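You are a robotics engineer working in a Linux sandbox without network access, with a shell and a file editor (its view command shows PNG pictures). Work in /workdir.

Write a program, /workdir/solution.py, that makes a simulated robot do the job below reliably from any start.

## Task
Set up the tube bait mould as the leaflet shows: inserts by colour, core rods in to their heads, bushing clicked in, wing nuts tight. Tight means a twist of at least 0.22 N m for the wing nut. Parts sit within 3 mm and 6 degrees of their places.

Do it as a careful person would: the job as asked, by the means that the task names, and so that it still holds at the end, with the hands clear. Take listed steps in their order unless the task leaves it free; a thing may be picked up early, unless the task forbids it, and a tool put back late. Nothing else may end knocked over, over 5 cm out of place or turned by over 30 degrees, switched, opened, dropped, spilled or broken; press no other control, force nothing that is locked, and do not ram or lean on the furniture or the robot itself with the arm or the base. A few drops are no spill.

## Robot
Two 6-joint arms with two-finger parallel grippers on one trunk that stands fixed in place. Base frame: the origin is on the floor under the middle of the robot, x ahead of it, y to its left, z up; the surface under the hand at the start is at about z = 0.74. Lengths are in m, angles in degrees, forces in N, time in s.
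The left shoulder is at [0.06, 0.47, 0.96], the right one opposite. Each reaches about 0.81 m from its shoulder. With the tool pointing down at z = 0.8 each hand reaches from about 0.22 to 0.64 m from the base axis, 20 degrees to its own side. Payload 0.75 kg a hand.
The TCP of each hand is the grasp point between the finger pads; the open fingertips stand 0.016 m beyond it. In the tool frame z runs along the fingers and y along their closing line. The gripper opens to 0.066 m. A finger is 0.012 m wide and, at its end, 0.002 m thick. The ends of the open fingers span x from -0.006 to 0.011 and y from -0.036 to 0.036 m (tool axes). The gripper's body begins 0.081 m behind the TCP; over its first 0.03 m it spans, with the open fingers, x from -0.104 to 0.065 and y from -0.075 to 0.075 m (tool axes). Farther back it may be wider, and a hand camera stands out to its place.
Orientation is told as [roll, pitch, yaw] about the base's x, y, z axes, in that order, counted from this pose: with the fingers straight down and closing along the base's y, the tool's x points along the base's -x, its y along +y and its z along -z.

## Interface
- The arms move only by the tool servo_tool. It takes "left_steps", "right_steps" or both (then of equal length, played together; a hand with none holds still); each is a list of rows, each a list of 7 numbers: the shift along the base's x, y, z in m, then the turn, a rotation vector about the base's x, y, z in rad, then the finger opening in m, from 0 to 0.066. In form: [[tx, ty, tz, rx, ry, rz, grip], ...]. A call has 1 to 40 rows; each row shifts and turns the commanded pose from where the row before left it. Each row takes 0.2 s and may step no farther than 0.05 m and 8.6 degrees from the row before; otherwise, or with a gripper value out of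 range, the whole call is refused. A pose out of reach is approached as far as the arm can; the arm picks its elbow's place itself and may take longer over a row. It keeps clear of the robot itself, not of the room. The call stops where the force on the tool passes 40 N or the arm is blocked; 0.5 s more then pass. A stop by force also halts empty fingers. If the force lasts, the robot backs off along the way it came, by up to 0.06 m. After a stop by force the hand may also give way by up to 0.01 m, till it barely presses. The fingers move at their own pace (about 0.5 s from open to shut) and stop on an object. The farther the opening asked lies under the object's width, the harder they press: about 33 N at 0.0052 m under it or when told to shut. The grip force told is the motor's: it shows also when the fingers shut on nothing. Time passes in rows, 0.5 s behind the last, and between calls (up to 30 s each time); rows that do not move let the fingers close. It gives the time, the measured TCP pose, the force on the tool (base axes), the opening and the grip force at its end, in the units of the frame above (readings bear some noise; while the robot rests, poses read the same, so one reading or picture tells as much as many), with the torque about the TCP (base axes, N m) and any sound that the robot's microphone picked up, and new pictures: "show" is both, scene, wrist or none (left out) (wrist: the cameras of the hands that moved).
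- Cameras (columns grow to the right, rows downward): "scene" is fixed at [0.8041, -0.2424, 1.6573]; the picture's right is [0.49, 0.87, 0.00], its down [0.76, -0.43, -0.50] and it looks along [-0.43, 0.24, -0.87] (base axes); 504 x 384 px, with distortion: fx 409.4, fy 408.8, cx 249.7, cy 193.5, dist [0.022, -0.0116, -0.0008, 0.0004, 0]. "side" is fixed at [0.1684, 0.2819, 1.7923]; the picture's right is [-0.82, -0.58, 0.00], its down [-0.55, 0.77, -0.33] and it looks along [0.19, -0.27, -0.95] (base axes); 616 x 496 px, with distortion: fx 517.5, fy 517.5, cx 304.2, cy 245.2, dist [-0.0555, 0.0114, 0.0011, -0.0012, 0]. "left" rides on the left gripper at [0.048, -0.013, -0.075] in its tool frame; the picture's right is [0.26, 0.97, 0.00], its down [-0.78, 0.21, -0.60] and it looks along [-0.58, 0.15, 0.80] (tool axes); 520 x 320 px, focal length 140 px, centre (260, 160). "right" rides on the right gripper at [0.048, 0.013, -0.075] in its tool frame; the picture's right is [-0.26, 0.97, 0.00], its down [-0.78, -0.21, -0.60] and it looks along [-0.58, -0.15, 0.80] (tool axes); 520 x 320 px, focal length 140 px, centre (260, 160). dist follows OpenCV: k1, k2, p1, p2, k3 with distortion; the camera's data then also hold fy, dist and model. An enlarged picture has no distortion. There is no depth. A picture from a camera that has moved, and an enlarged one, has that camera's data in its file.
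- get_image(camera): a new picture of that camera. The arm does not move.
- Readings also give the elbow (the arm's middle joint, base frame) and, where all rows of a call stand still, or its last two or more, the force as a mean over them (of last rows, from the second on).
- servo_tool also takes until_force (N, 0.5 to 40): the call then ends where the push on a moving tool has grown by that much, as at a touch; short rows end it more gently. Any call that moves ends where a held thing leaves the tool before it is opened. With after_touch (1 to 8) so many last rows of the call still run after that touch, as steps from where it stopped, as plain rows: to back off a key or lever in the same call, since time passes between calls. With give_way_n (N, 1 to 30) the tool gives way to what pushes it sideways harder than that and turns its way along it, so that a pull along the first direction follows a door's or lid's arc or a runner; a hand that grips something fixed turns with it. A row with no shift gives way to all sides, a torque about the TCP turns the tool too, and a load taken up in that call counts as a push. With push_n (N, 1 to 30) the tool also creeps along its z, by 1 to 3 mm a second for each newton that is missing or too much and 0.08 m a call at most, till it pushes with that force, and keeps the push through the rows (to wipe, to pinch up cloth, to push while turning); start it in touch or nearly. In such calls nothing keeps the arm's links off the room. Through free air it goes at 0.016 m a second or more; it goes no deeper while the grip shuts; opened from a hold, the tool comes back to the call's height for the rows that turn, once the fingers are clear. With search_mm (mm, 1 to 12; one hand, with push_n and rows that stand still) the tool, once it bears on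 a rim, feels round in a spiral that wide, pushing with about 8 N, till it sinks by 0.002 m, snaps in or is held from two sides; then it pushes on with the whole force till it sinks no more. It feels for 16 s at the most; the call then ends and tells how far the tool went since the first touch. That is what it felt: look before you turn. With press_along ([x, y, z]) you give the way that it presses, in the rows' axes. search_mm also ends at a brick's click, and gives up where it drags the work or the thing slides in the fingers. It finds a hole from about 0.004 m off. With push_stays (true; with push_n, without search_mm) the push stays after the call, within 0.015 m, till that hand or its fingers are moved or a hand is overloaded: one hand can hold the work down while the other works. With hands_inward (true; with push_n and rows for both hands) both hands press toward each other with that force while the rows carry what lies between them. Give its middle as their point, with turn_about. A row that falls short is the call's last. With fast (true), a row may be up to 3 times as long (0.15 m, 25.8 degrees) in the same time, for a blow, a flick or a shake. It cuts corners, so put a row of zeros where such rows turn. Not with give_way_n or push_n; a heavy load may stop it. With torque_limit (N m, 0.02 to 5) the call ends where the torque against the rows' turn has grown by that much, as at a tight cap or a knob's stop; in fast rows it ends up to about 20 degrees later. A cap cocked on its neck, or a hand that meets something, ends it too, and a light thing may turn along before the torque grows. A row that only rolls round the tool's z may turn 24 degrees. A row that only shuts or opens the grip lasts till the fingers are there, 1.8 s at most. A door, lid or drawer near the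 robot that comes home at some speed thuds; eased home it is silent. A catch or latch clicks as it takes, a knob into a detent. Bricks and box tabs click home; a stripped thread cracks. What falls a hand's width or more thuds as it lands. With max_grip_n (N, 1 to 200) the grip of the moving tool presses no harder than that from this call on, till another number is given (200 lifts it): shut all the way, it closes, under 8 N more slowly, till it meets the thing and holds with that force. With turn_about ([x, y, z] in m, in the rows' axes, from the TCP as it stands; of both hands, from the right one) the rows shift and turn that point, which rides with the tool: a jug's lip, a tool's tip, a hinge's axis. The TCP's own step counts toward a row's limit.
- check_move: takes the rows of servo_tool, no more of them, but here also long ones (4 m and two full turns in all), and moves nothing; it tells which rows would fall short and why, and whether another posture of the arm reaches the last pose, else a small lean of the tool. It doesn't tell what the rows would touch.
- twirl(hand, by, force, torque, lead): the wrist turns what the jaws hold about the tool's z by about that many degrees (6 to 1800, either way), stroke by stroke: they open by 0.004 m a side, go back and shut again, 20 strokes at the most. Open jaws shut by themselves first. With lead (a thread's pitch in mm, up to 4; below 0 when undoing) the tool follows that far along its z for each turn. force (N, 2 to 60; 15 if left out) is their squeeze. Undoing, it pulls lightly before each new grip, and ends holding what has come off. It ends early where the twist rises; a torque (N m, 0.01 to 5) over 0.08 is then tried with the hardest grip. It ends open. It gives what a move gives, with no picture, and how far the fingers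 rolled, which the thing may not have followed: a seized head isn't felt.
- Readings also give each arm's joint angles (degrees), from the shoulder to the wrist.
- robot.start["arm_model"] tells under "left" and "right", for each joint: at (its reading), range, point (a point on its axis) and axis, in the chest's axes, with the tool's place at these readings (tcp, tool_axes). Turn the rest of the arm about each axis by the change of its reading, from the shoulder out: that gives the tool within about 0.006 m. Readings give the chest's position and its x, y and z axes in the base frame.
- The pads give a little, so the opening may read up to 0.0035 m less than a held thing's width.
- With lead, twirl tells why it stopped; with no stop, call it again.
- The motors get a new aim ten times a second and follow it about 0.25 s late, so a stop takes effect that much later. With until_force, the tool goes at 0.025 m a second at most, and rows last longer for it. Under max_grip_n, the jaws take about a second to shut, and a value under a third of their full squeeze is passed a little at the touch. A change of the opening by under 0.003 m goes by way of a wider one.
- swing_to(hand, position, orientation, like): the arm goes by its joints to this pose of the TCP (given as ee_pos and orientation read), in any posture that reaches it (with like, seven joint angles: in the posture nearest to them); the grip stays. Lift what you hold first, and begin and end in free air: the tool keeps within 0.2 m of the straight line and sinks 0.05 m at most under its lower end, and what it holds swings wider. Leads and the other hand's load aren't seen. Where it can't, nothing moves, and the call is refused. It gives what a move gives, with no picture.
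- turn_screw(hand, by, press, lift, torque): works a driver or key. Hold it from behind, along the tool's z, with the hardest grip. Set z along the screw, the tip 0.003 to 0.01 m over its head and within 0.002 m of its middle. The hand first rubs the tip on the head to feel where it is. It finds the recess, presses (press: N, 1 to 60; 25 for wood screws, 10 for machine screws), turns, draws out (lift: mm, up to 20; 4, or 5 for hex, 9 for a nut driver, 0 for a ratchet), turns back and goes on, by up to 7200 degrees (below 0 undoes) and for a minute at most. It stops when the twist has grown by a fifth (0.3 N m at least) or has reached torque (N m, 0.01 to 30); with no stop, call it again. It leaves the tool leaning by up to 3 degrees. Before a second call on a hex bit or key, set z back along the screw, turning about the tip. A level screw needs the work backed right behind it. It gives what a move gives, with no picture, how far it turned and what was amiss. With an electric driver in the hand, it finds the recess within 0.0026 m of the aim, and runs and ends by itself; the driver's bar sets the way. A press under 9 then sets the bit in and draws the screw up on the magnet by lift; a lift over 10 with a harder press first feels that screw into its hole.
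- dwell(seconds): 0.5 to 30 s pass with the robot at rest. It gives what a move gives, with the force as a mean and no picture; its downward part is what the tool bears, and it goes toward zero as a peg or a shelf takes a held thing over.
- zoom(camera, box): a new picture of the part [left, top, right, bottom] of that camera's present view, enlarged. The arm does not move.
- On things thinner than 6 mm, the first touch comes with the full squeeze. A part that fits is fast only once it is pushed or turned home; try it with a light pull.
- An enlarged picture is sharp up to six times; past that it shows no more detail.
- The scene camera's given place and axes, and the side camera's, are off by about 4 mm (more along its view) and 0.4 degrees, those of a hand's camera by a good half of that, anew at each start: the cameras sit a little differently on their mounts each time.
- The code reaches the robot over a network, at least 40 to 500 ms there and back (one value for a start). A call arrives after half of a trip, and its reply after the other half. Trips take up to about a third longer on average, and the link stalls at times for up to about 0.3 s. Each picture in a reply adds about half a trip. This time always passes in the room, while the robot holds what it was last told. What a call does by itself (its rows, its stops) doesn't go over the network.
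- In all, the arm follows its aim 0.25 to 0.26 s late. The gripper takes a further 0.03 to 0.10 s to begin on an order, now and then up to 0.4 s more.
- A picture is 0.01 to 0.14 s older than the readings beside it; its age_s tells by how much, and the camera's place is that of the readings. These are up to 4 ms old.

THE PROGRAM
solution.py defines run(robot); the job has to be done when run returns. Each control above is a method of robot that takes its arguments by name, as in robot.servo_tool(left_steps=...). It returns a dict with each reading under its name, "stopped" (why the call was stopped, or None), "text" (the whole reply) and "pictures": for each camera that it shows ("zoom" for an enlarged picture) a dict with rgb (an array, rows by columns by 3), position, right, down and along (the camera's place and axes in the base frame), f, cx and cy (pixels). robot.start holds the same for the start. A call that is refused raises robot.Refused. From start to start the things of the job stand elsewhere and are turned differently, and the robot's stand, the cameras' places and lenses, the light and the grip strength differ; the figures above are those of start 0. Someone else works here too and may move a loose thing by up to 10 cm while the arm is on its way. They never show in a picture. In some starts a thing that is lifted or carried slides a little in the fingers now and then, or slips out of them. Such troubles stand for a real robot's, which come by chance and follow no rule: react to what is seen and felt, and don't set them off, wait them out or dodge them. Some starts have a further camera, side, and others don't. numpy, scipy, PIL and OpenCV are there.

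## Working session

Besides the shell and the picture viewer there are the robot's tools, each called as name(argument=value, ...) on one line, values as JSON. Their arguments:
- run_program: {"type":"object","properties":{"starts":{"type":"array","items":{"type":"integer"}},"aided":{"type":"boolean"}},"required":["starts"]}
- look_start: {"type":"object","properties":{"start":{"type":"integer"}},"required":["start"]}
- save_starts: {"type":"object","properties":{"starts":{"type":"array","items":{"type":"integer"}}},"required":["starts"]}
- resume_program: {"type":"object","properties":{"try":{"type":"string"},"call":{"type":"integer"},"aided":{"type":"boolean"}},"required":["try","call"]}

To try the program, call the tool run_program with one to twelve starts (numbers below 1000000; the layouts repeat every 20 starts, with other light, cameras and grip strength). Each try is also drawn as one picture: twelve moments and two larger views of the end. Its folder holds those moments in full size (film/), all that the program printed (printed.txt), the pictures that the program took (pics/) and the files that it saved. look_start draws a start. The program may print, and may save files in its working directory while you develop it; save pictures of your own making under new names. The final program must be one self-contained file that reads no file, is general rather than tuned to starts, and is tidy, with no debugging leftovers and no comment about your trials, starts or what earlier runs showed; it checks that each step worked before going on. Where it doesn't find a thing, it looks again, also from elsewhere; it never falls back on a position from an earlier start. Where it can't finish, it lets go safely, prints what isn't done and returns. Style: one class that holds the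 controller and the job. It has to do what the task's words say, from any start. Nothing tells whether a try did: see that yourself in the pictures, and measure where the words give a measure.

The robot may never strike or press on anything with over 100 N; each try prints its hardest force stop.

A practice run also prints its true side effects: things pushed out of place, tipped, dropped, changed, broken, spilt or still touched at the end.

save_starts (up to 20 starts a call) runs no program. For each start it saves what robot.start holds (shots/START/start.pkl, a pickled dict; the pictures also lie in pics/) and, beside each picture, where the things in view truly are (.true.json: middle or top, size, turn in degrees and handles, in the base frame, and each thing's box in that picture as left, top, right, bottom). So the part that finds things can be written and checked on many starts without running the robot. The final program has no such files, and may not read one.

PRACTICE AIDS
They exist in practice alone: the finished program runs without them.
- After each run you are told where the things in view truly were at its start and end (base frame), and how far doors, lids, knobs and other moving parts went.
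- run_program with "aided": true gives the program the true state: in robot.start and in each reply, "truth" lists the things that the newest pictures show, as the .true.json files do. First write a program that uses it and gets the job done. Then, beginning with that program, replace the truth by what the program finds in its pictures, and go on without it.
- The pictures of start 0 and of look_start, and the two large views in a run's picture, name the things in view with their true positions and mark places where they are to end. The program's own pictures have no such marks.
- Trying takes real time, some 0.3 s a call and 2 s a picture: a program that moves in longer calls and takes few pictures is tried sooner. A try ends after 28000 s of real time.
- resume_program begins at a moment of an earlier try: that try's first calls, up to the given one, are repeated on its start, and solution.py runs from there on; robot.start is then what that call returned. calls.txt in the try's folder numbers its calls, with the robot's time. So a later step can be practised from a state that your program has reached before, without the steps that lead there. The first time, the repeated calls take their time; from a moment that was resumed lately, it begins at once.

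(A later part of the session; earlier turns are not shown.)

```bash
        for thing in self.things:
            if thing is arm.load and thing is not subject:
                shot.covers.append((thing.kind.shape, tool @ thing.held, 2 * MM))
            elif thing.local is not None and thing is not subject:
                shot.covers.append((thing.kind.shape, thing.pose, -0.5 * MM if thing.kind.large else 0.3 * MM))
        return shot

    def look(self, arm, points, margin, subject=None):
        """An enlarged picture of these points from the hand's camera."""
        view = self.aim_shot(arm, arm.view)
        size, rim = view.size, margin * view.f / norm(np.mean(points, 0) - view.pose[:3, 3])
        uv = np.clip(pixels(view, points), 0, size)
        half = size / 2 * np.clip(((np.ptp(uv, axis=0) + 2 * rim) / size).max(), 1 / 6, 1)
        middle = np.clip((uv.min(0) + uv.max(0)) / 2, half, size - half)
        box = [int(round(v)) for v in (*(middle - half), *(middle + half))]
        shot = make_shot(self.robot.zoom(camera=arm.name, box=box)["pictures"]["zoom"])
        arm.q = solve(arm, shot.pose @ inverse(arm.camera))
        return self.aim_shot(arm, shot, subject)

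    def look_at(self, arm, thing, margin):
        return self.look(arm, carry(thing.pose, thing.kind.shape.corners), margin, thing)

    def viewpoints(self, arm, point, distances):
        """Tool poses from which the camera sees a point past the fingers, its lines of sight, and their costs."""
        yaw, lean, distance = lattice(np.arange(0, 360, 15) * DEG, np.arange(-35, 46, 10) * DEG, distances).T
        axes = tool_axes(yaw, lean)
        sights = axes @ unit(Z - 0.15 * X)
        poses = frame(point - distance[:, None] * sights - axes @ arm.camera[:3, 3], axes)
        costs = strain(self.joints(arm, poses)) + 25 * (distance - min(distances))
        relief = self.relief(0.02, lowest=self.mat_level + 0.025)
        costs[self.gaps(poses, arm.width, [relief], self.rough_hand)[0] < 0.005] = np.inf
        return poses, sights, costs

    def visit(self, arm, point, distance, slant, unlike=(), subject=None):
        """Brings the camera to see a point at about that slant from upright, and not along the given sights."""
        poses, sights, costs = self.viewpoints(arm, point, distance + np.array([0, 0.02, 0.05]))
        costs += ((np.arccos(-sights[:, 2]) - slant) / (15 * DEG)) ** 2
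        costs += 0.4 * np.linalg.norm(self.joints(arm, poses) - arm.q, axis=1)
        for sight in unlike:
            costs += np.clip(40 - np.arccos(np.clip(sights @ sight, -1, 1)) / DEG, 0, None) ** 2 / 50
        for k in np.argsort(costs)[:40] if subject else ():
            arm.view.pose = poses[k] @ arm.camera
            arm.view.covers = self.aim_shot(arm, Record(), subject).covers[2:]
            costs[k] -= 4 * in_view(arm.view, carry(subject.pose, subject.kind.points)).mean()
        if not np.isfinite(costs.min()):
            return None
        self.travel(arm, poses[costs.argmin()])
        return sights[costs.argmin()]

    def nearest_arm(self, point):
        return min(self.arms, key=lambda arm: norm(point - arm.shoulder) + 0.1 * arm.parked)

    # ------------------------------------------------------------ calibrating on the mould

    def see_mould(self, arm, centre):
        """Fits the mould in a picture and corrects the arm's errors by it (a Kalman step).

        What the errors do not explain is kept as a fix for this posture. Gives the shot, or None if it failed.
        """
        arm.fix = frame()
        mould, model = self.mould, self.landmark.shape
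        subject = next(thing for thing in self.things if thing.kind is self.landmark)
        shot = self.look(arm, carry(mould.pose, model.corners), 0.004 + 2 * np.sqrt(self.doubt[30, 30]), subject)
        _, places, axes = forward(arm, arm.q + self.errors[arm.slot][:6])
        tool = self.tool(arm)[:3, :3].T
        effects = np.zeros((34, 6))
        effects[arm.slot] = -np.block([[np.cross(axes, centre - places), axes], [tool, 0 * tool],
                                       [np.cross(tool, centre - shot.pose[:3, 3]), tool], [np.eye(3), 0 * tool]])
        effects[30:] = np.vstack([np.eye(6)[:3], np.r_[np.cross(Z, centre - mould.pose[:3, 3]), Z]])
        for slid in (0.15, 4):
            prior = self.doubt + spread(*[0] * 30, slid * MM, slid * MM, 0, slid * 0.4 * DEG)
            covariance = effects.T @ prior @ effects
            covariance += 0.01 * np.diag(np.diag(covariance)) + doubt(0.5, 0.5, 0.2, 0.2)
            found, stiffness = match(shot, model, mould.pose, covariance, centre), np.linalg.inv(covariance)
            if found.score > 0.45 and found.count > 60 and found.twist @ stiffness @ found.twist < 40:
                break
        else:
            return None
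        seen = inverse(shot.pose) @ found.pose
        gain = prior @ effects @ stiffness
        change = gain @ found.twist
        self.errors += change
        self.doubt = prior - gain @ (covariance - np.linalg.inv(stiffness + found.information)) @ gain.T
        self.place_mould(twisted(mould.pose, np.r_[change[30:33], 0, 0, change[33]]))
        arm.fix = mould.pose @ inverse(self.aim_shot(arm, shot).pose @ seen)
        shot.surprise = norm(found.twist[:3]) + 0.05 * norm(found.twist[3:])
        return self.aim_shot(arm, shot, subject)

    def place_mould(self, pose):
        self.mat_level = pose[2, 3] - MOULD_HEIGHT * MM
        for thing in self.things:
            if thing.local is not None:
                thing.pose = pose @ thing.local

    def find_mould(self):
        """Seeks the mould, or its lid once that is on, and takes its place as a first estimate."""
        best = None
        for sighting in self.scan([self.landmark], np.array([0.45, 0, 0])):
            if best is None or sighting.score > best.score:
                best = sighting
            if best.score > 0.6:
                break
        if best is None:
            raise RuntimeError("the mould was not found")
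        if self.mould is None:
            self.mould = Record(kind=self.landmark, pose=None, local=frame(), score=1.0)
            self.things.append(self.mould)
        place = np.r_[best.pose[:2, 3], self.mat_level + MOULD_HEIGHT * MM]
        self.place_mould(frame(place, about(2, heading(best.pose[:3, 0]))))
        self.doubt[30:] = self.doubt[:, 30:] = 0
        self.doubt[30:, 30:] = spread(15 * MM, 15 * MM, 2 * MM, 4 * DEG)

    def calibrate(self, arm):
        """Looks at the mould from unlike postures until a picture holds no surprise."""
        self.forget(arm)
        postures, agreed = [], 0
        for count in range(10):
            centre = self.mould.pose[:3, 3]
            poses, _, costs = self.viewpoints(arm, centre, (0.16, 0.19) if postures else (0.24, 0.28))
            angles = self.joints(arm, poses)
            costs[poses[:, 0, 3] > centre[0] + 0.03] = np.inf
            if postures:
                costs -= 2 * np.min([np.linalg.norm(angles - q, axis=1) for q in postures], 0)
            else:
                costs += 2 * np.abs(poses[:, 0, 1]) + 0.3 * np.abs(angles[:, 5]) + self.random.random(len(costs)) / 2
            self.travel(arm, poses[costs.argmin()])
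            postures.append(arm.q)
            shot = self.see_mould(arm, centre)
            if shot:
                self.note_colours(arm, shot)
                agreed += 1
                if agreed >= 5 and shot.surprise < 2.5 * MM:
                    return True
            elif count + 1 - agreed > agreed:
                break
        return False

    def note_colours(self, arm, shot):
        """Reads the mat's colour round the mould, and the dots that tell which insert goes where."""
        round_about = carry(self.mould.pose, np.vstack([ring((0, y, -MOULD_HEIGHT), 80, 8) for y in (-50, 50)])[:, :3])
        shot.covers.append((self.mould.kind.shape, self.mould.pose, -0.3 * MM))
        if arm.mat_tint is None:
            arm.mat_tint = np.median(tints(shot, round_about[in_view(shot, round_about)]), 0)
        for step in self.steps:
            if step.kind.name == "insert" and not step.thing:
                y = step.seat[1, 3] / MM
                dots = np.vstack([ring((POCKET_X, y, -POCKET_DEPTH), 4), ring((-50, y, -17), 1.5, 1, Y, Z)])
                dots = carry(self.mould.pose, dots[:, :3])
                dots = dots[in_view(shot, dots)]
                step.tints += list(tints(shot, dots)) if len(dots) else []

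    # ------------------------------------------------------------ finding things

    def scan(self, kinds, near, reach=1.0):
        """Looks over the table cell by cell, beginning near a point, and yields what may be of these kinds."""
        shift = self.random.uniform(-0.01, 0.01)
        cells = lattice(np.arange(0.27, 0.7, CELL) + shift, np.arange(-0.48, 0.6, CELL) + shift, [self.mat_level])
        cells = [cell for cell in cells if norm((cell - near)[:2]) < reach]
        square = lattice((-0.5, 0.5), (-0.5, 0.5), [0]) * CELL
        while cells:
            first = min(cells, key=lambda cell: norm((cell - near)[:2]))
            arm, found = self.nearest_arm(first), []
            self.visit(arm, first, 0.27, self.random.uniform(0, 15) * DEG)
            view = self.aim_shot(arm, arm.view)
            view.covers = view.covers[:2]
            seen = [cell is first or angle(view.pose[:3, 3] - cell, Z) < 36 * DEG
                    and in_view(view, cell + 1.3 * np.vstack([square, square * X, square * Y])).all() for cell in cells]
            wide = self.look(arm, first + 8 * square, 0) if any(kind.large for kind in kinds) else None
            for cell in [cell for cell, ok in zip(cells, seen) if ok]:
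                tile = None if all(kind.large for kind in kinds) else self.look(arm, cell + square, 0.03)
                if tile and self.mat is None:
                    self.note_ground(arm, tile, cell)
                for kind in kinds:
                    found += self.sightings(wide if kind.large else tile, kind, cell)
            cells = [cell for cell, ok in zip(cells, seen) if not ok]
            yield from sorted(found, key=lambda thing: -thing.score)

    def sightings(self, shot, kind, cell):
        """What looks like that kind in a cell of the table."""
        shot.covers = shot.covers[:2]
        steps = np.arange(-CELL / 2, CELL / 2 + kind.slack, kind.slack)
        found = []
        for rank, rests in enumerate(kind.rests):
            for likeness, pose in guesses([shot], kind.shape, shifted(rests, cell), lattice(steps, steps, [0]),
                                          kind.slack, 3, 0.02):
                if likeness > 0.3:
                    fitted = fit([shot], kind.shape, pose, doubt(6, 6, 3 if kind.large else 1, 6),
                                 coarse=1.5 * kind.slack * scale_of(shot, pose), fine=1.0)
                    if fitted.score > 0.3:
                        found.append(Record(kind=kind, pose=fitted.pose, score=fitted.score - 0.1 * (rank > 0),
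                                            likeness=likeness, local=None, tint=tint_of(shot, kind.shape, fitted.pose)))
        return found

    def note_ground(self, arm, shot, cell):
        """Marks where a cell of the table shows bare mat."""
        rows, columns = (np.flatnonzero(np.abs(axis - at) < CELL / 2 + 0.002)
                         for axis, at in zip((GROUND_X, GROUND_Y), cell))
        points = lattice(GROUND_X[rows], GROUND_Y[columns], [self.mat_level])
        alike = np.linalg.norm(tints(shot, points) - arm.mat_tint, axis=1) < 0.1
        self.bare[np.ix_(rows, columns)] = alike.reshape(len(rows), len(columns))

E
cat >> src/20_image.py <<'E'
def tint_of(shot, model, pose):
    """The colour of a small part."""
    points = model.middle + 0.75 * (seen_edges(model, carry(inverse(pose), shot.pose[:3, 3]))[:, :3] - model.middle)
    return np.median(tints(shot, carry(pose, points)), 0)


E
cat >> src/15_kinds.py <<'E'
CELL = 0.08
GROUND_X, GROUND_Y = np.arange(0.2, 0.75, 0.004), np.arange(-0.55, 0.65, 0.004)


E
cat > src/60_planning.py <<'E'
    # ------------------------------------------------------------ room for the hands

    def relief(self, margin, without=None, lowest=0.0):
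        """A map of heights, a cell for each mm, with everything on the table grown sideways by the margin."""
        bodies = [lattice((-0.1, 0.19), (-1, 1), [0.835])]
        if self.mat is not None:
            bodies.append(np.c_[self.mat, np.full(4, self.mat_level)])
            behind = self.mat[:, 0].max()
            bodies += [lattice((behind + 0.04 + rise / 3, 1), (-1, 1), [self.mat_level + rise + 0.04])
                       for rise in np.arange(0, 0.25, 0.04)]
        bodies += [carry(thing.pose, body) for thing in self.things if thing is not without
                   for body in thing.kind.shape.bodies]
        heights = np.full((900, 1800), max(lowest, self.mat_level - MAT_HEIGHT * MM), np.float32)
        for body in sorted(bodies, key=lambda body: body[:, 2].max()):
            top = float(body[:, 2].max())
            if top > lowest:
                outline = cv2.convexHull(np.round((body[:, 1::-1] + (0.9, 0)) / MM * 8).astype(np.int32))
                cv2.fillConvexPoly(heights, outline, top, shift=3)
                cv2.polylines(heights, [outline], True, top, max(1, round(2 * margin / MM)), shift=3)
        return heights

    def hand_and_load(self, arm):
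        if not arm.load:
            return self.hand
        points = carry(arm.load.held, arm.load.kind.points)
        return np.vstack([self.hand, np.c_[points, np.zeros(len(points))]])

    def gaps(self, poses, openings, reliefs, points):
        """For each map and each tool pose, the height of the hand's lowest point above the map."""
        half = np.broadcast_to(openings, len(poses))[:, None, None] / 2
        matrices = np.concatenate([poses[:, :3, :3], half * poses[:, :3, 1:2], poses[:, :3, 3:]], 2).astype(np.float32)
        columns = np.c_[points, np.ones(len(points))].T.astype(np.float32)
        gaps = np.zeros((len(reliefs), len(poses)))
        for k in range(0, len(poses), 400):
            x, y, z = (matrices[k:k + 400] @ columns).swapaxes(0, 1)
            cells = (x / MM + 0.5).clip(0, 899).astype(int) * 1800 + (y / MM + 900.5).clip(0, 1799).astype(int)
            gaps[:, k:k + 400] = [(z - relief.take(cells)).min(1) for relief in reliefs]
        return gaps

E
cat > dev/exp.py <<'E'
from harness import *
def run(robot):
    R=Proxy(robot); J=MouldSetter(R); p=R.p
    see=J.see_mould
    def see2(arm,c):
        s=see(arm,c); e=J.errors[arm.slot]; p('cal',arm.name,None if s is None else mm(s.surprise),(e[:6]/DEG).round(1),mm(e[6:9]),mm(e[12:]),mm(J.mould.pose[:3,3]),round(heading(J.mould.pose[:3,0])/DEG,2)); return s
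    J.see_mould=see2; t=time.process_time()
    J.find_mould(); p('mould',mm(J.mould.pose[:3,3]),heading(J.mould.pose[:3,0])/DEG,time.process_time()-t)
    for a in J.arms: p('calibrated',J.calibrate(a),a.mat_tint,time.process_time()-t)
    p([np.median(s.tints,0).round(2) for s in J.steps if s.tints])
    tiles=[]
    def sight(shot,kind,cell):
        if kind.name in('lid','washer'): tiles.append((kind.name,cell,{k:v for k,v in vars(shot).items() if k not in('image','maps')}))
        return []
    J.sightings=sight
    list(J.scan([J.kinds['lid'],J.kinds['washer']],np.array([.45,-.5,0])))
    del J.robot,J.see_mould,J.sightings
    pickle.dump((vars(J),tiles),open('tiles.pkl','wb')); p('done',R.last['clock'])
E
cd dev; cat > t16.py <<'E'
from harness import *
t=time.time(); J=MouldSetter(Record(start=pickle.load(open('/workdir/shots/4/start.pkl','rb')))); print(time.time()-t,len(J.hand),len(J.rough_hand))
for k in J.kinds.values(): print(k.name,[len(r) for r in k.rests],len(k.points),len(k.grips.poses) if hasattr(k,'grips') else 0)
for st in range(0,20,3):
    J=MouldSetter(Record(start=pickle.load(open(f'/workdir/shots/{st}/start.pkl','rb')))); a=J.arms[0]; t=time.time()
    s=J.aim_shot(a,a.view); F=sum([J.sightings(s,J.kinds['mould'],c) for c in lattice(np.arange(.35,.6,.08),np.arange(-.16,.2,.08),[.751])],[])
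    F.sort(key=lambda f:-f.score); print(st,round(time.time()-t,1),mm(true_mould(st)[:2,3]),[(round(f.score,2),round(f.likeness,2),mm(f.pose[:3,3]).tolist(),round(heading(f.pose[:3,0])/DEG)) for f in F[:3]])
E
python t16.py
```

```text
0.4547078609466553 1424 262
mould [48] 600 0
guide pin [2, 24] 106 108
insert [24, 48, 24, 48] 206 108
core rod [48, 48] 172 72
lid [48] 360 336
bushing [2, 2, 48] 176 72
washer [2] 71 72
wing nut [24, 48, 48] 148 72
0 2.0 [485.  50.] [(0.76, 0.4, [468.8, 58.2, 773.1], 3), (0.76, 0.39, [468.0, 58.1, 774.0], 3), (0.68, 0.33, [471.7, 31.8, 778.6], 12)]
3 2.7 [485. 100.] [(0.82, 0.36, [478.4, 92.2, 787.1], -1), (0.82, 0.39, [479.2, 91.0, 784.8], -1), (0.67, 0.36, [480.0, 62.2, 775.7], 1)]
6 2.1 [535.   0.] [(0.72, 0.51, [595.3, 37.1, 762.9], -8), (0.72, 0.48, [549.9, 31.1, 780.6], -179), (0.71, 0.49, [597.2, 36.4, 761.1], -2)]
9 2.2 [535.  50.] [(0.85, 0.52, [534.7, 44.6, 779.8], 1), (0.85, 0.55, [534.6, 45.0, 780.2], 1), (0.78, 0.31, [577.4, -54.9, 776.4], 3)]
12 2.7 [485.  50.] [(0.76, 0.34, [458.3, 32.6, 773.7], 175), (0.73, 0.42, [451.4, 41.3, 786.5], 176), (0.63, 0.33, [444.0, 37.1, 780.8], 168)]
15 2.9 [435.   0.] [(0.82, 0.53, [435.6, 2.6, 776.2], -4), (0.68, 0.43, [437.1, -30.6, 762.3], -5), (0.68, 0.41, [428.8, -49.6, 783.1], -3)]
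18 3.2 [435.  50.] [(0.82, 0.62, [435.3, 62.0, 773.5], 2), (0.66, 0.4, [439.9, 76.2, 745.0], 2), (0.65, 0.4, [508.3, -173.9, 774.7], 6)]
```

```bash
cd /workdir; ls; ls src dev; wc -l src/*.py; cat src/00_head.py src/10_shapes.py
```

```text
dev
pics
runs
shots
solution.py
src
src_old
start0
v
dev:
__pycache__
_built.py
an1.py
an2.py
an3.py
an4.py
an5.py
an6.py
an7.py
an8.py
core.py
ef.py
exp.py
fing.pkl
fit006.pkl
fit006b.pkl
geo.py
harness.py
lib.py
mv.py
refine.py
t1.py
t10.py
t11.py
t12.py
t13.py
t14.py
t15.py
t16.py
t2.py
t3.py
t4.py
t5.py
t6.py
t7.py
t8.py
t9.py
vis.py
xlib.py

src:
00_head.py
10_shapes.py
15_kinds.py
20_image.py
30_arm.py
40_motion.py
50_seeing.py
60_planning.py
  119 src/00_head.py
  201 src/10_shapes.py
  102 src/15_kinds.py
  215 src/20_image.py
   89 src/30_arm.py
  152 src/40_motion.py
  209 src/50_seeing.py
   39 src/60_planning.py
 1126 total
"""Sets up the tube bait mould: pins, inserts, core rods, lid, bushing, washers, wing nuts.

Every thing is located by fitting its edge model to camera pictures. The same fits calibrate
the arms against the mould, and a grasp planner chooses hands, leans and regrasps.
"""
from types import SimpleNamespace as Record

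import cv2
import numpy as np
from numpy.lib.stride_tricks import sliding_window_view
from scipy.ndimage import maximum_filter1d
from scipy.spatial import ConvexHull
from scipy.spatial.transform import Rotation

MM = 0.001
DEG = np.pi / 180
X, Y, Z = np.eye(3)
HANDS = ("left", "right")
JOINTS = [0, 1, 3, 4, 5, 6]
TOOL_DOWN = np.diag([-1.0, 1.0, -1.0])
FULL_OPEN = 0.066
TABLE_LEVEL = 0.74


# ---------------------------------------------------------------- rigid motions

def norm(v):
    return float(np.linalg.norm(v))


def unit(v):
    return v / (np.linalg.norm(v, axis=-1, keepdims=True) + 1e-12)


def turn(vector):
    return cv2.Rodrigues(np.asarray(vector, float))[0]


def about(axis, angles):
    """Rotation matrices about the x (0), y (1) or z (2) axis."""
    i, j = (axis + 1) % 3, (axis + 2) % 3
    matrices = np.zeros(np.shape(angles) + (3, 3))
    matrices[..., axis, axis] = 1
    matrices[..., i, i] = matrices[..., j, j] = np.cos(angles)
    matrices[..., j, i], matrices[..., i, j] = np.sin(angles), -np.sin(angles)
    return matrices


def turn_vector(matrix):
    return Rotation.from_matrix(matrix).as_rotvec()


def frame(place=(0, 0, 0), axes=np.eye(3)):
    pose = np.zeros(np.broadcast_shapes(np.shape(place)[:-1], np.shape(axes)[:-2]) + (4, 4))
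    pose[..., :3, :3], pose[..., :3, 3], pose[..., 3, 3] = axes, place, 1
    return pose


def inverse(pose):
    return np.linalg.inv(pose)


def carry(pose, points):
    return np.asarray(points) @ pose[:3, :3].T + pose[:3, 3]


def shifted(pose, shift):
    return frame(pose[..., :3, 3] + shift, pose[..., :3, :3])


def twisted(pose, twist, centre=None):
    """The pose shifted by twist[:3] and turned by twist[3:] about a centre (its own origin by default)."""
    centre = pose[:3, 3] if centre is None else centre
    spin = turn(twist[3:])
    return frame(centre + spin @ (pose[:3, 3] - centre) + twist[:3], spin @ pose[:3, :3])


def difference(target, pose):
    return np.r_[target[:3, 3] - pose[:3, 3], turn_vector(target[:3, :3] @ pose[:3, :3].T)]


def swing(start, end):
    """The shortest rotation that takes one direction to another."""
    axis = np.cross(start, end)
    if norm(axis) < 1e-9:
        axis = np.cross(start, [0.36, 0.48, 0.8])
    return turn(unit(axis) * np.arctan2(norm(np.cross(start, end)), start @ end))


def angle(first, second):
    return float(np.arccos(np.clip(unit(first) @ unit(second), -1, 1)))


def heading(direction):
    return float(np.arctan2(direction[1], direction[0]))


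def spread(*deviations):
    return np.diag(np.square(deviations))


def doubt(across, height, tilt, yaw):
    """The covariance of a pose, from deviations in mm and degrees."""
    return spread(across * MM, across * MM, height * MM, tilt * DEG, tilt * DEG, yaw * DEG)


def lattice(*axes):
    return np.stack(np.meshgrid(*axes, indexing="ij"), -1).reshape(-1, len(axes)).astype(float)


def spins(count):
    return frame(axes=about(2, np.arange(count) * 2 * np.pi / count))


def tool_axes(yaw, lean=0.0):
    """Fingers down, turned by yaw, their tips leaning away from the hand's camera."""
    return about(2, yaw) @ TOOL_DOWN @ about(1, -np.asarray(lean))


# ---------------------------------------------------------------- shapes (given in mm, kept in m)

def line(start, end, step=1.0):
    """Edge samples: rows of a point and the edge's direction there."""
    start, end = np.array(start, float), np.array(end, float)
    count = max(1, int(norm(end - start) / step))
    points = start + np.outer((np.arange(count) + 0.5) / count, end - start)
    return np.hstack([points * MM, np.tile(unit(end - start), (count, 1))])


def chain(corners, step=1.0):
    return np.vstack([line(a, b, step) for a, b in zip(corners, corners[1:])])


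def ring(centre, radius, step=1.5, u=X, v=Y):
    count = max(8, int(2 * np.pi * radius / step))
    a = (np.arange(count) + 0.5)[:, None] * 2 * np.pi / count
    points = np.array(centre) + radius * (np.cos(a) * u + np.sin(a) * v)
    return np.hstack([points * MM, np.cos(a) * v - np.sin(a) * u])


def block_edges(xs, ys, zs, step):
    return np.vstack([line((xs[0], y, z), (xs[1], y, z), step) for y in ys for z in zs]
                     + [line((x, ys[0], z), (x, ys[1], z), step) for x in xs for z in zs]
                     + [line((x, y, zs[0]), (x, y, zs[1]), step) for x in xs for y in ys])


def drum(profile, at=(0, 0)):
    """Corners of a convex turned body from (radius, height) pairs."""
    a = np.arange(12) * np.pi / 6
    return np.vstack([np.c_[at[0] + r * np.cos(a), at[1] + r * np.sin(a), np.full(12, z)] for r, z in profile])


def skin(corners, step):
    """Points all over the surface of a convex body."""
    points = []
    for a, b, c in corners[ConvexHull(corners).simplices]:
        count = int(max(norm(b - a), norm(c - a), norm(c - b)) / step * 2) + 1
        i, j = np.triu_indices(count + 1)
        points.append(a + np.outer(i / count, b - a) + np.outer(1 - j / count, c - a))
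    points = np.vstack(points)
    cells = np.unique(np.round(points / step), axis=0, return_index=True)[1]
    return np.vstack([corners, points[cells]])


def shape(bodies, edges=(), flanks=()):
    """A rigid model: convex bodies, fixed edges, and round flanks (x, y, radius, low, high) seen as outlines."""
    faces = [np.unique(ConvexHull(body * MM).equations.round(7), axis=0) for body in bodies]
    most = max(len(f) for f in faces)
    corners = np.vstack(bodies) * MM
    middle = (corners.min(0) + corners.max(0)) / 2
    return Record(planes=np.array([np.resize(f, (most, 4)) for f in faces]), corners=corners, middle=middle,
                  radius=np.linalg.norm(corners - middle, axis=1).max(), flanks=flanks, templates={},
                  edges=np.vstack(edges) if len(edges) else np.zeros((0, 6)), bodies=[body * MM for body in bodies])


def hidden(model, points, eye, margin, grazing=0.0):
    """Which points the model, grown by the margin, hides from the eye (all in the model's frame).

    A point that is seen along a face, at an angle under grazing, counts as hidden too.
    """
    normals = model.planes[..., :3]
    near = points @ normals.transpose(0, 2, 1) + model.planes[:, None, :, 3] - margin
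    slope = (normals @ eye + model.planes[..., 3] - margin - grazing * norm(eye - model.middle))[:, None] - near
    cut = -near / np.where(np.abs(slope) < 1e-9, 1e-9, slope)
    enter = np.where(slope <= -1e-9, cut, 0).max(2)
    leave = np.where(slope > -1e-9, cut, 1).min(2)
    return (np.maximum(enter, 0) < np.minimum(leave, 1)).any(0)


def seen_edges(model, eye):
    """The model's edge samples and outlines that it does not itself hide from the eye."""
    edges = [model.edges[~hidden(model, model.edges[:, :3], eye, -0.15 * MM, 10 * DEG)]]
    for x, y, radius, low, high in model.flanks:
        towards = eye[:2] / MM - (x, y)
        if norm(towards) > radius * 1.2:
            for side in (-1, 1):
                a = heading(towards) + side * np.arccos(radius / norm(towards))
                u, v = x + radius * np.cos(a), y + radius * np.sin(a)
                outline = line((u, v, low), (u, v, high), max(1.0, (high - low) / 30))
                edges.append(outline[~hidden(model, outline[:, :3], eye, -0.15 * MM)])
    return np.vstack(edges)


POCKET_X, POCKET_DEPTH, POCKET_PITCH = -27.0, 10.0, 28.0
PIN_HOLES = ((-35.0, -85.0), (35.0, 85.0))
STUDS = ((0.0, -85.0), (0.0, 85.0))
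SPRUE, KNOB = (34.0, 0.0), (-3.0, 0.0)
MOULD_HEIGHT, LID_HEIGHT, STUD_HEIGHT, MAT_HEIGHT = 26.0, 12.5, 25.0, 11.0


def mould_shape():
    """The lower half, from the middle of its top face."""
    bodies = [lattice((-50, 50), (-100, 100), (-MOULD_HEIGHT, -POCKET_DEPTH)),
              lattice((-13.7, 50), (-100, 100), (-POCKET_DEPTH - 1, 0)),
              lattice((-50, -40.3), (-100, 100), (-POCKET_DEPTH - 1, 0))]
    walls = [(-100, -66.3), (66.3, 100)] + [(y - 3.7, y + 3.7) for y in (-42, -14, 14, 42)]
    bodies += [lattice((-41, -13), ys, (-POCKET_DEPTH - 1, 0)) for ys in walls]
    bodies += [drum([(4, 0), (4, STUD_HEIGHT - 2.5), (3, STUD_HEIGHT)], at) for at in STUDS]
    edges = [chain([(-50, -62, 0), (-50, -100, 0), (50, -100, 0), (50, 100, 0), (-50, 100, 0), (-50, 62, 0)], 3)]
    edges += [line((-50, y - 9, 0), (-50, y + 9, 0), 3) for y in (-42, -14, 14, 42)]
    edges += [line((x, y, -20), (x, y, 0), 3) for x in (-50, 50) for y in (-100, 100)]
    edges += [ring((-50, k * POCKET_PITCH, -17), 3.8, 2, Y, Z) for k in range(-2, 3)]
    edges += [ring((*at, STUD_HEIGHT), 3) for at in STUDS]
    edges += [ring((*at, 0), 6.1, 2) for at in PIN_HOLES] + [line((35.3, -58, 0), (35.3, 58, 0), 6)]
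    for y in np.arange(-2, 3) * POCKET_PITCH:
        edges.append(ring((POCKET_X, y, -POCKET_DEPTH), 6.9, 2.5))
        for s in (-1, 1):
            edges += [chain([(-40.2, y + 5 * s, 0), (-40.2, y + 10.2 * s, 0), (-13.8, y + 10.2 * s, 0),
                             (-13.8, y + 6 * s, 0)], 3.5),
                      line((-12, y + 5.2 * s, 0), (18, y + 5.2 * s, 0), 6),
                      line((-49, y + 3.7 * s, 0), (-41, y + 3.7 * s, 0), 3.9)]
    return shape(bodies, edges, [(*at, 4, 2, STUD_HEIGHT - 3) for at in STUDS])


def lid_shape():
    """From the middle of its underside."""
    top, knob = LID_HEIGHT, ((13.7, 23.2), (13.8, 38.8), (10.6, 41.6))
    edges = [block_edges((-50.1, 50.1), (-100.1, 100.1), (0, top), 3), ring((*SPRUE, top), 8.1)]
    edges += [ring((*at, top), 6.0) for at in PIN_HOLES] + [ring((*at, top), 4.5) for at in STUDS]
    edges += [ring((*KNOB, z), r, 2.5) for r, z in knob]
    bodies = [lattice((-50, 50), (-100, 100), (0, top)), drum([(7, top), (7, 24)], KNOB), drum(knob, KNOB)]
    return shape(bodies, edges, [(*KNOB, 13.8, 24, 38)])


def pin_shape():
    profile = ((4.5, -15), (5.97, -13.4), (5.97, 13.4), (4.5, 15))
    return shape([drum(profile)], [ring((0, 0, z), r, 1.2) for r, z in profile], [(0, 0, 5.95, -13, 13)])


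def insert_shape():
    """From its middle, the groove along x and open upwards."""
    bodies = [lattice((-12.8, 12.8), (-9.7, 9.7), (-7.7, -2.6))]
    groove = [(4 * np.cos(a), 1.5 - 4 * np.sin(a)) for a in np.linspace(0, np.pi, 7)]
    edges = []
    for s in (-1, 1):
        bodies.append(lattice((-12.8, 12.8), (4.9 * s, 9.8 * s), (-6, 7.5)))
        rail = [(-12.87, 4.9), (12.87, 4.9), (12.87, 9.86), (-12.87, 9.86), (-12.87, 4.9)]
        edges += [chain([(x, y * s, 7.55) for x, y in rail], 1.2),
                  chain([(12.87 * s, *corner) for corner in [(4, 6), *groove, (-4, 6)]], 1.2),
                  line((-12, 9.7 * s, -7.7), (12, 9.7 * s, -7.7), 1.2),
                  line((12.9 * s, -9, -7.7), (12.9 * s, 9, -7.7), 1.2)]
        edges += [line((x, 9.78 * s, -6.5), (x, 9.78 * s, 7), 1.2) for x in (-12.82, 12.82)]
    return shape(bodies, edges)


def rod_shape():
    """From the underside of its head, z towards the tip."""
    head = ((6.5, -18), (7.1, -17.4), (7.1, -0.3))
    edges = [ring((0, 0, z), r) for r, z in (*head, (2.1, 67.6))]
    bodies = [drum(head), drum([(3.5, -0.3), (3.5, 63), (1.5, 69)])]
    return shape(bodies, edges, [(0, 0, 7.15, -17, -1), (0, 0, 3.55, 1, 63)])


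def bushing_shape():
    """From the underside of its collar."""
    rims = ((12.2, 12), (8.5, 12), (7.4, 11.9), (12.3, 2.4), (12.4, 0), (7.4, -11))
    bodies = [drum([(12.4, 0), (12.5, 11.5), (12.2, 12)]), drum([(7.4, -11), (8, -10), (8, 0)])]
    return shape(bodies, [ring((0, 0, z), r) for r, z in rims], [(0, 0, 12.4, 0, 11.5), (0, 0, 8, -10, 0)])


def washer_shape():
    edges = [ring((0, 0, z * side), r) for r, z in ((11.93, 2.1), (5.15, 2.5)) for side in (-1, 1)]
    return shape([drum([(11.4, -2.5), (11.9, -2.1), (11.9, 2.1), (11.4, 2.5)])], edges)


def nut_shape():
    """From the middle of its underside, the wings along x."""
    wing = [(8.1, 2.6), (13.5, 3.8), (20.3, 11.4), (20.6, 13.9), (19.9, 19.6), (17.4, 21.4), (13.8, 21.4), (7.5, 11.7)]
    hub = ((8.45, 0), (8.45, 9.25), (7, 10.9))
    bodies = [drum(hub)] + [np.array([(x * s, y, z) for x, z in wing for y in (-1.95, 1.95)]) for s in (-1, 1)]
    edges = [ring((0, 0, z), r, 1.2) for r, z in (*hub, (4.65, 10.9))]
    edges += [chain([(x * s, y, z) for x, z in wing]) for s in (-1, 1) for y in (-1.95, 1.95)]
    return shape(bodies, edges, [(0, 0, 8.45, 0, 9.25)])


def finger_shape(side):
    """One finger in the tool's frame, its tip in the plane y = 0."""
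    tip = ((-2, 8, 0, 16.5), (-2, 8, 1.7, 16.5))
    middle = ((-16, 17.5, 4.4, -30), (-14, 19, 22, -30))
    root = ((-18, 22, 5, -46), (-23, 33, 24, -42), (-22, 32, 27, -55), (-15, 25, 0, -80), (-15, 25, 28, -80))
    bodies = [np.array([(x, y * side, z) for *xs, y, z in rows for x in xs], float)
              for rows in (tip + middle, middle + root)]
    return shape(bodies)


def palm_shape():
    """The rest of the hand in the tool's frame: rail, cameras and wrist."""
    return shape([lattice((-25, 28), (-75, 75), (-115, -78)), lattice((36, 65), (-26, 26), (-104, -79)),
                  lattice((-104, -25), (-26, 26), (-140, -81)), lattice((-35, 35), (-35, 35), (-235, -110))])



def hand_points(step):
    """Points on the hand in the tool's frame, each with the side to which it moves as the fingers open."""
    pad = lattice((-6, 0, 6), (0, 2), (10, 15.5)) * MM
    finger = np.vstack([pad] + [skin(body, step * k) for k, body in enumerate(finger_shape(1).bodies, 1)])
    palm = np.vstack([skin(body + 4 * MM * np.sign(body - body.mean(0)), 4 * step) for body in palm_shape().bodies])
    return np.vstack([np.c_[finger * (1, side, 1), np.full(len(finger), side)] for side in (-1, 1)]
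                     + [np.c_[palm, np.zeros(len(palm))]])
```

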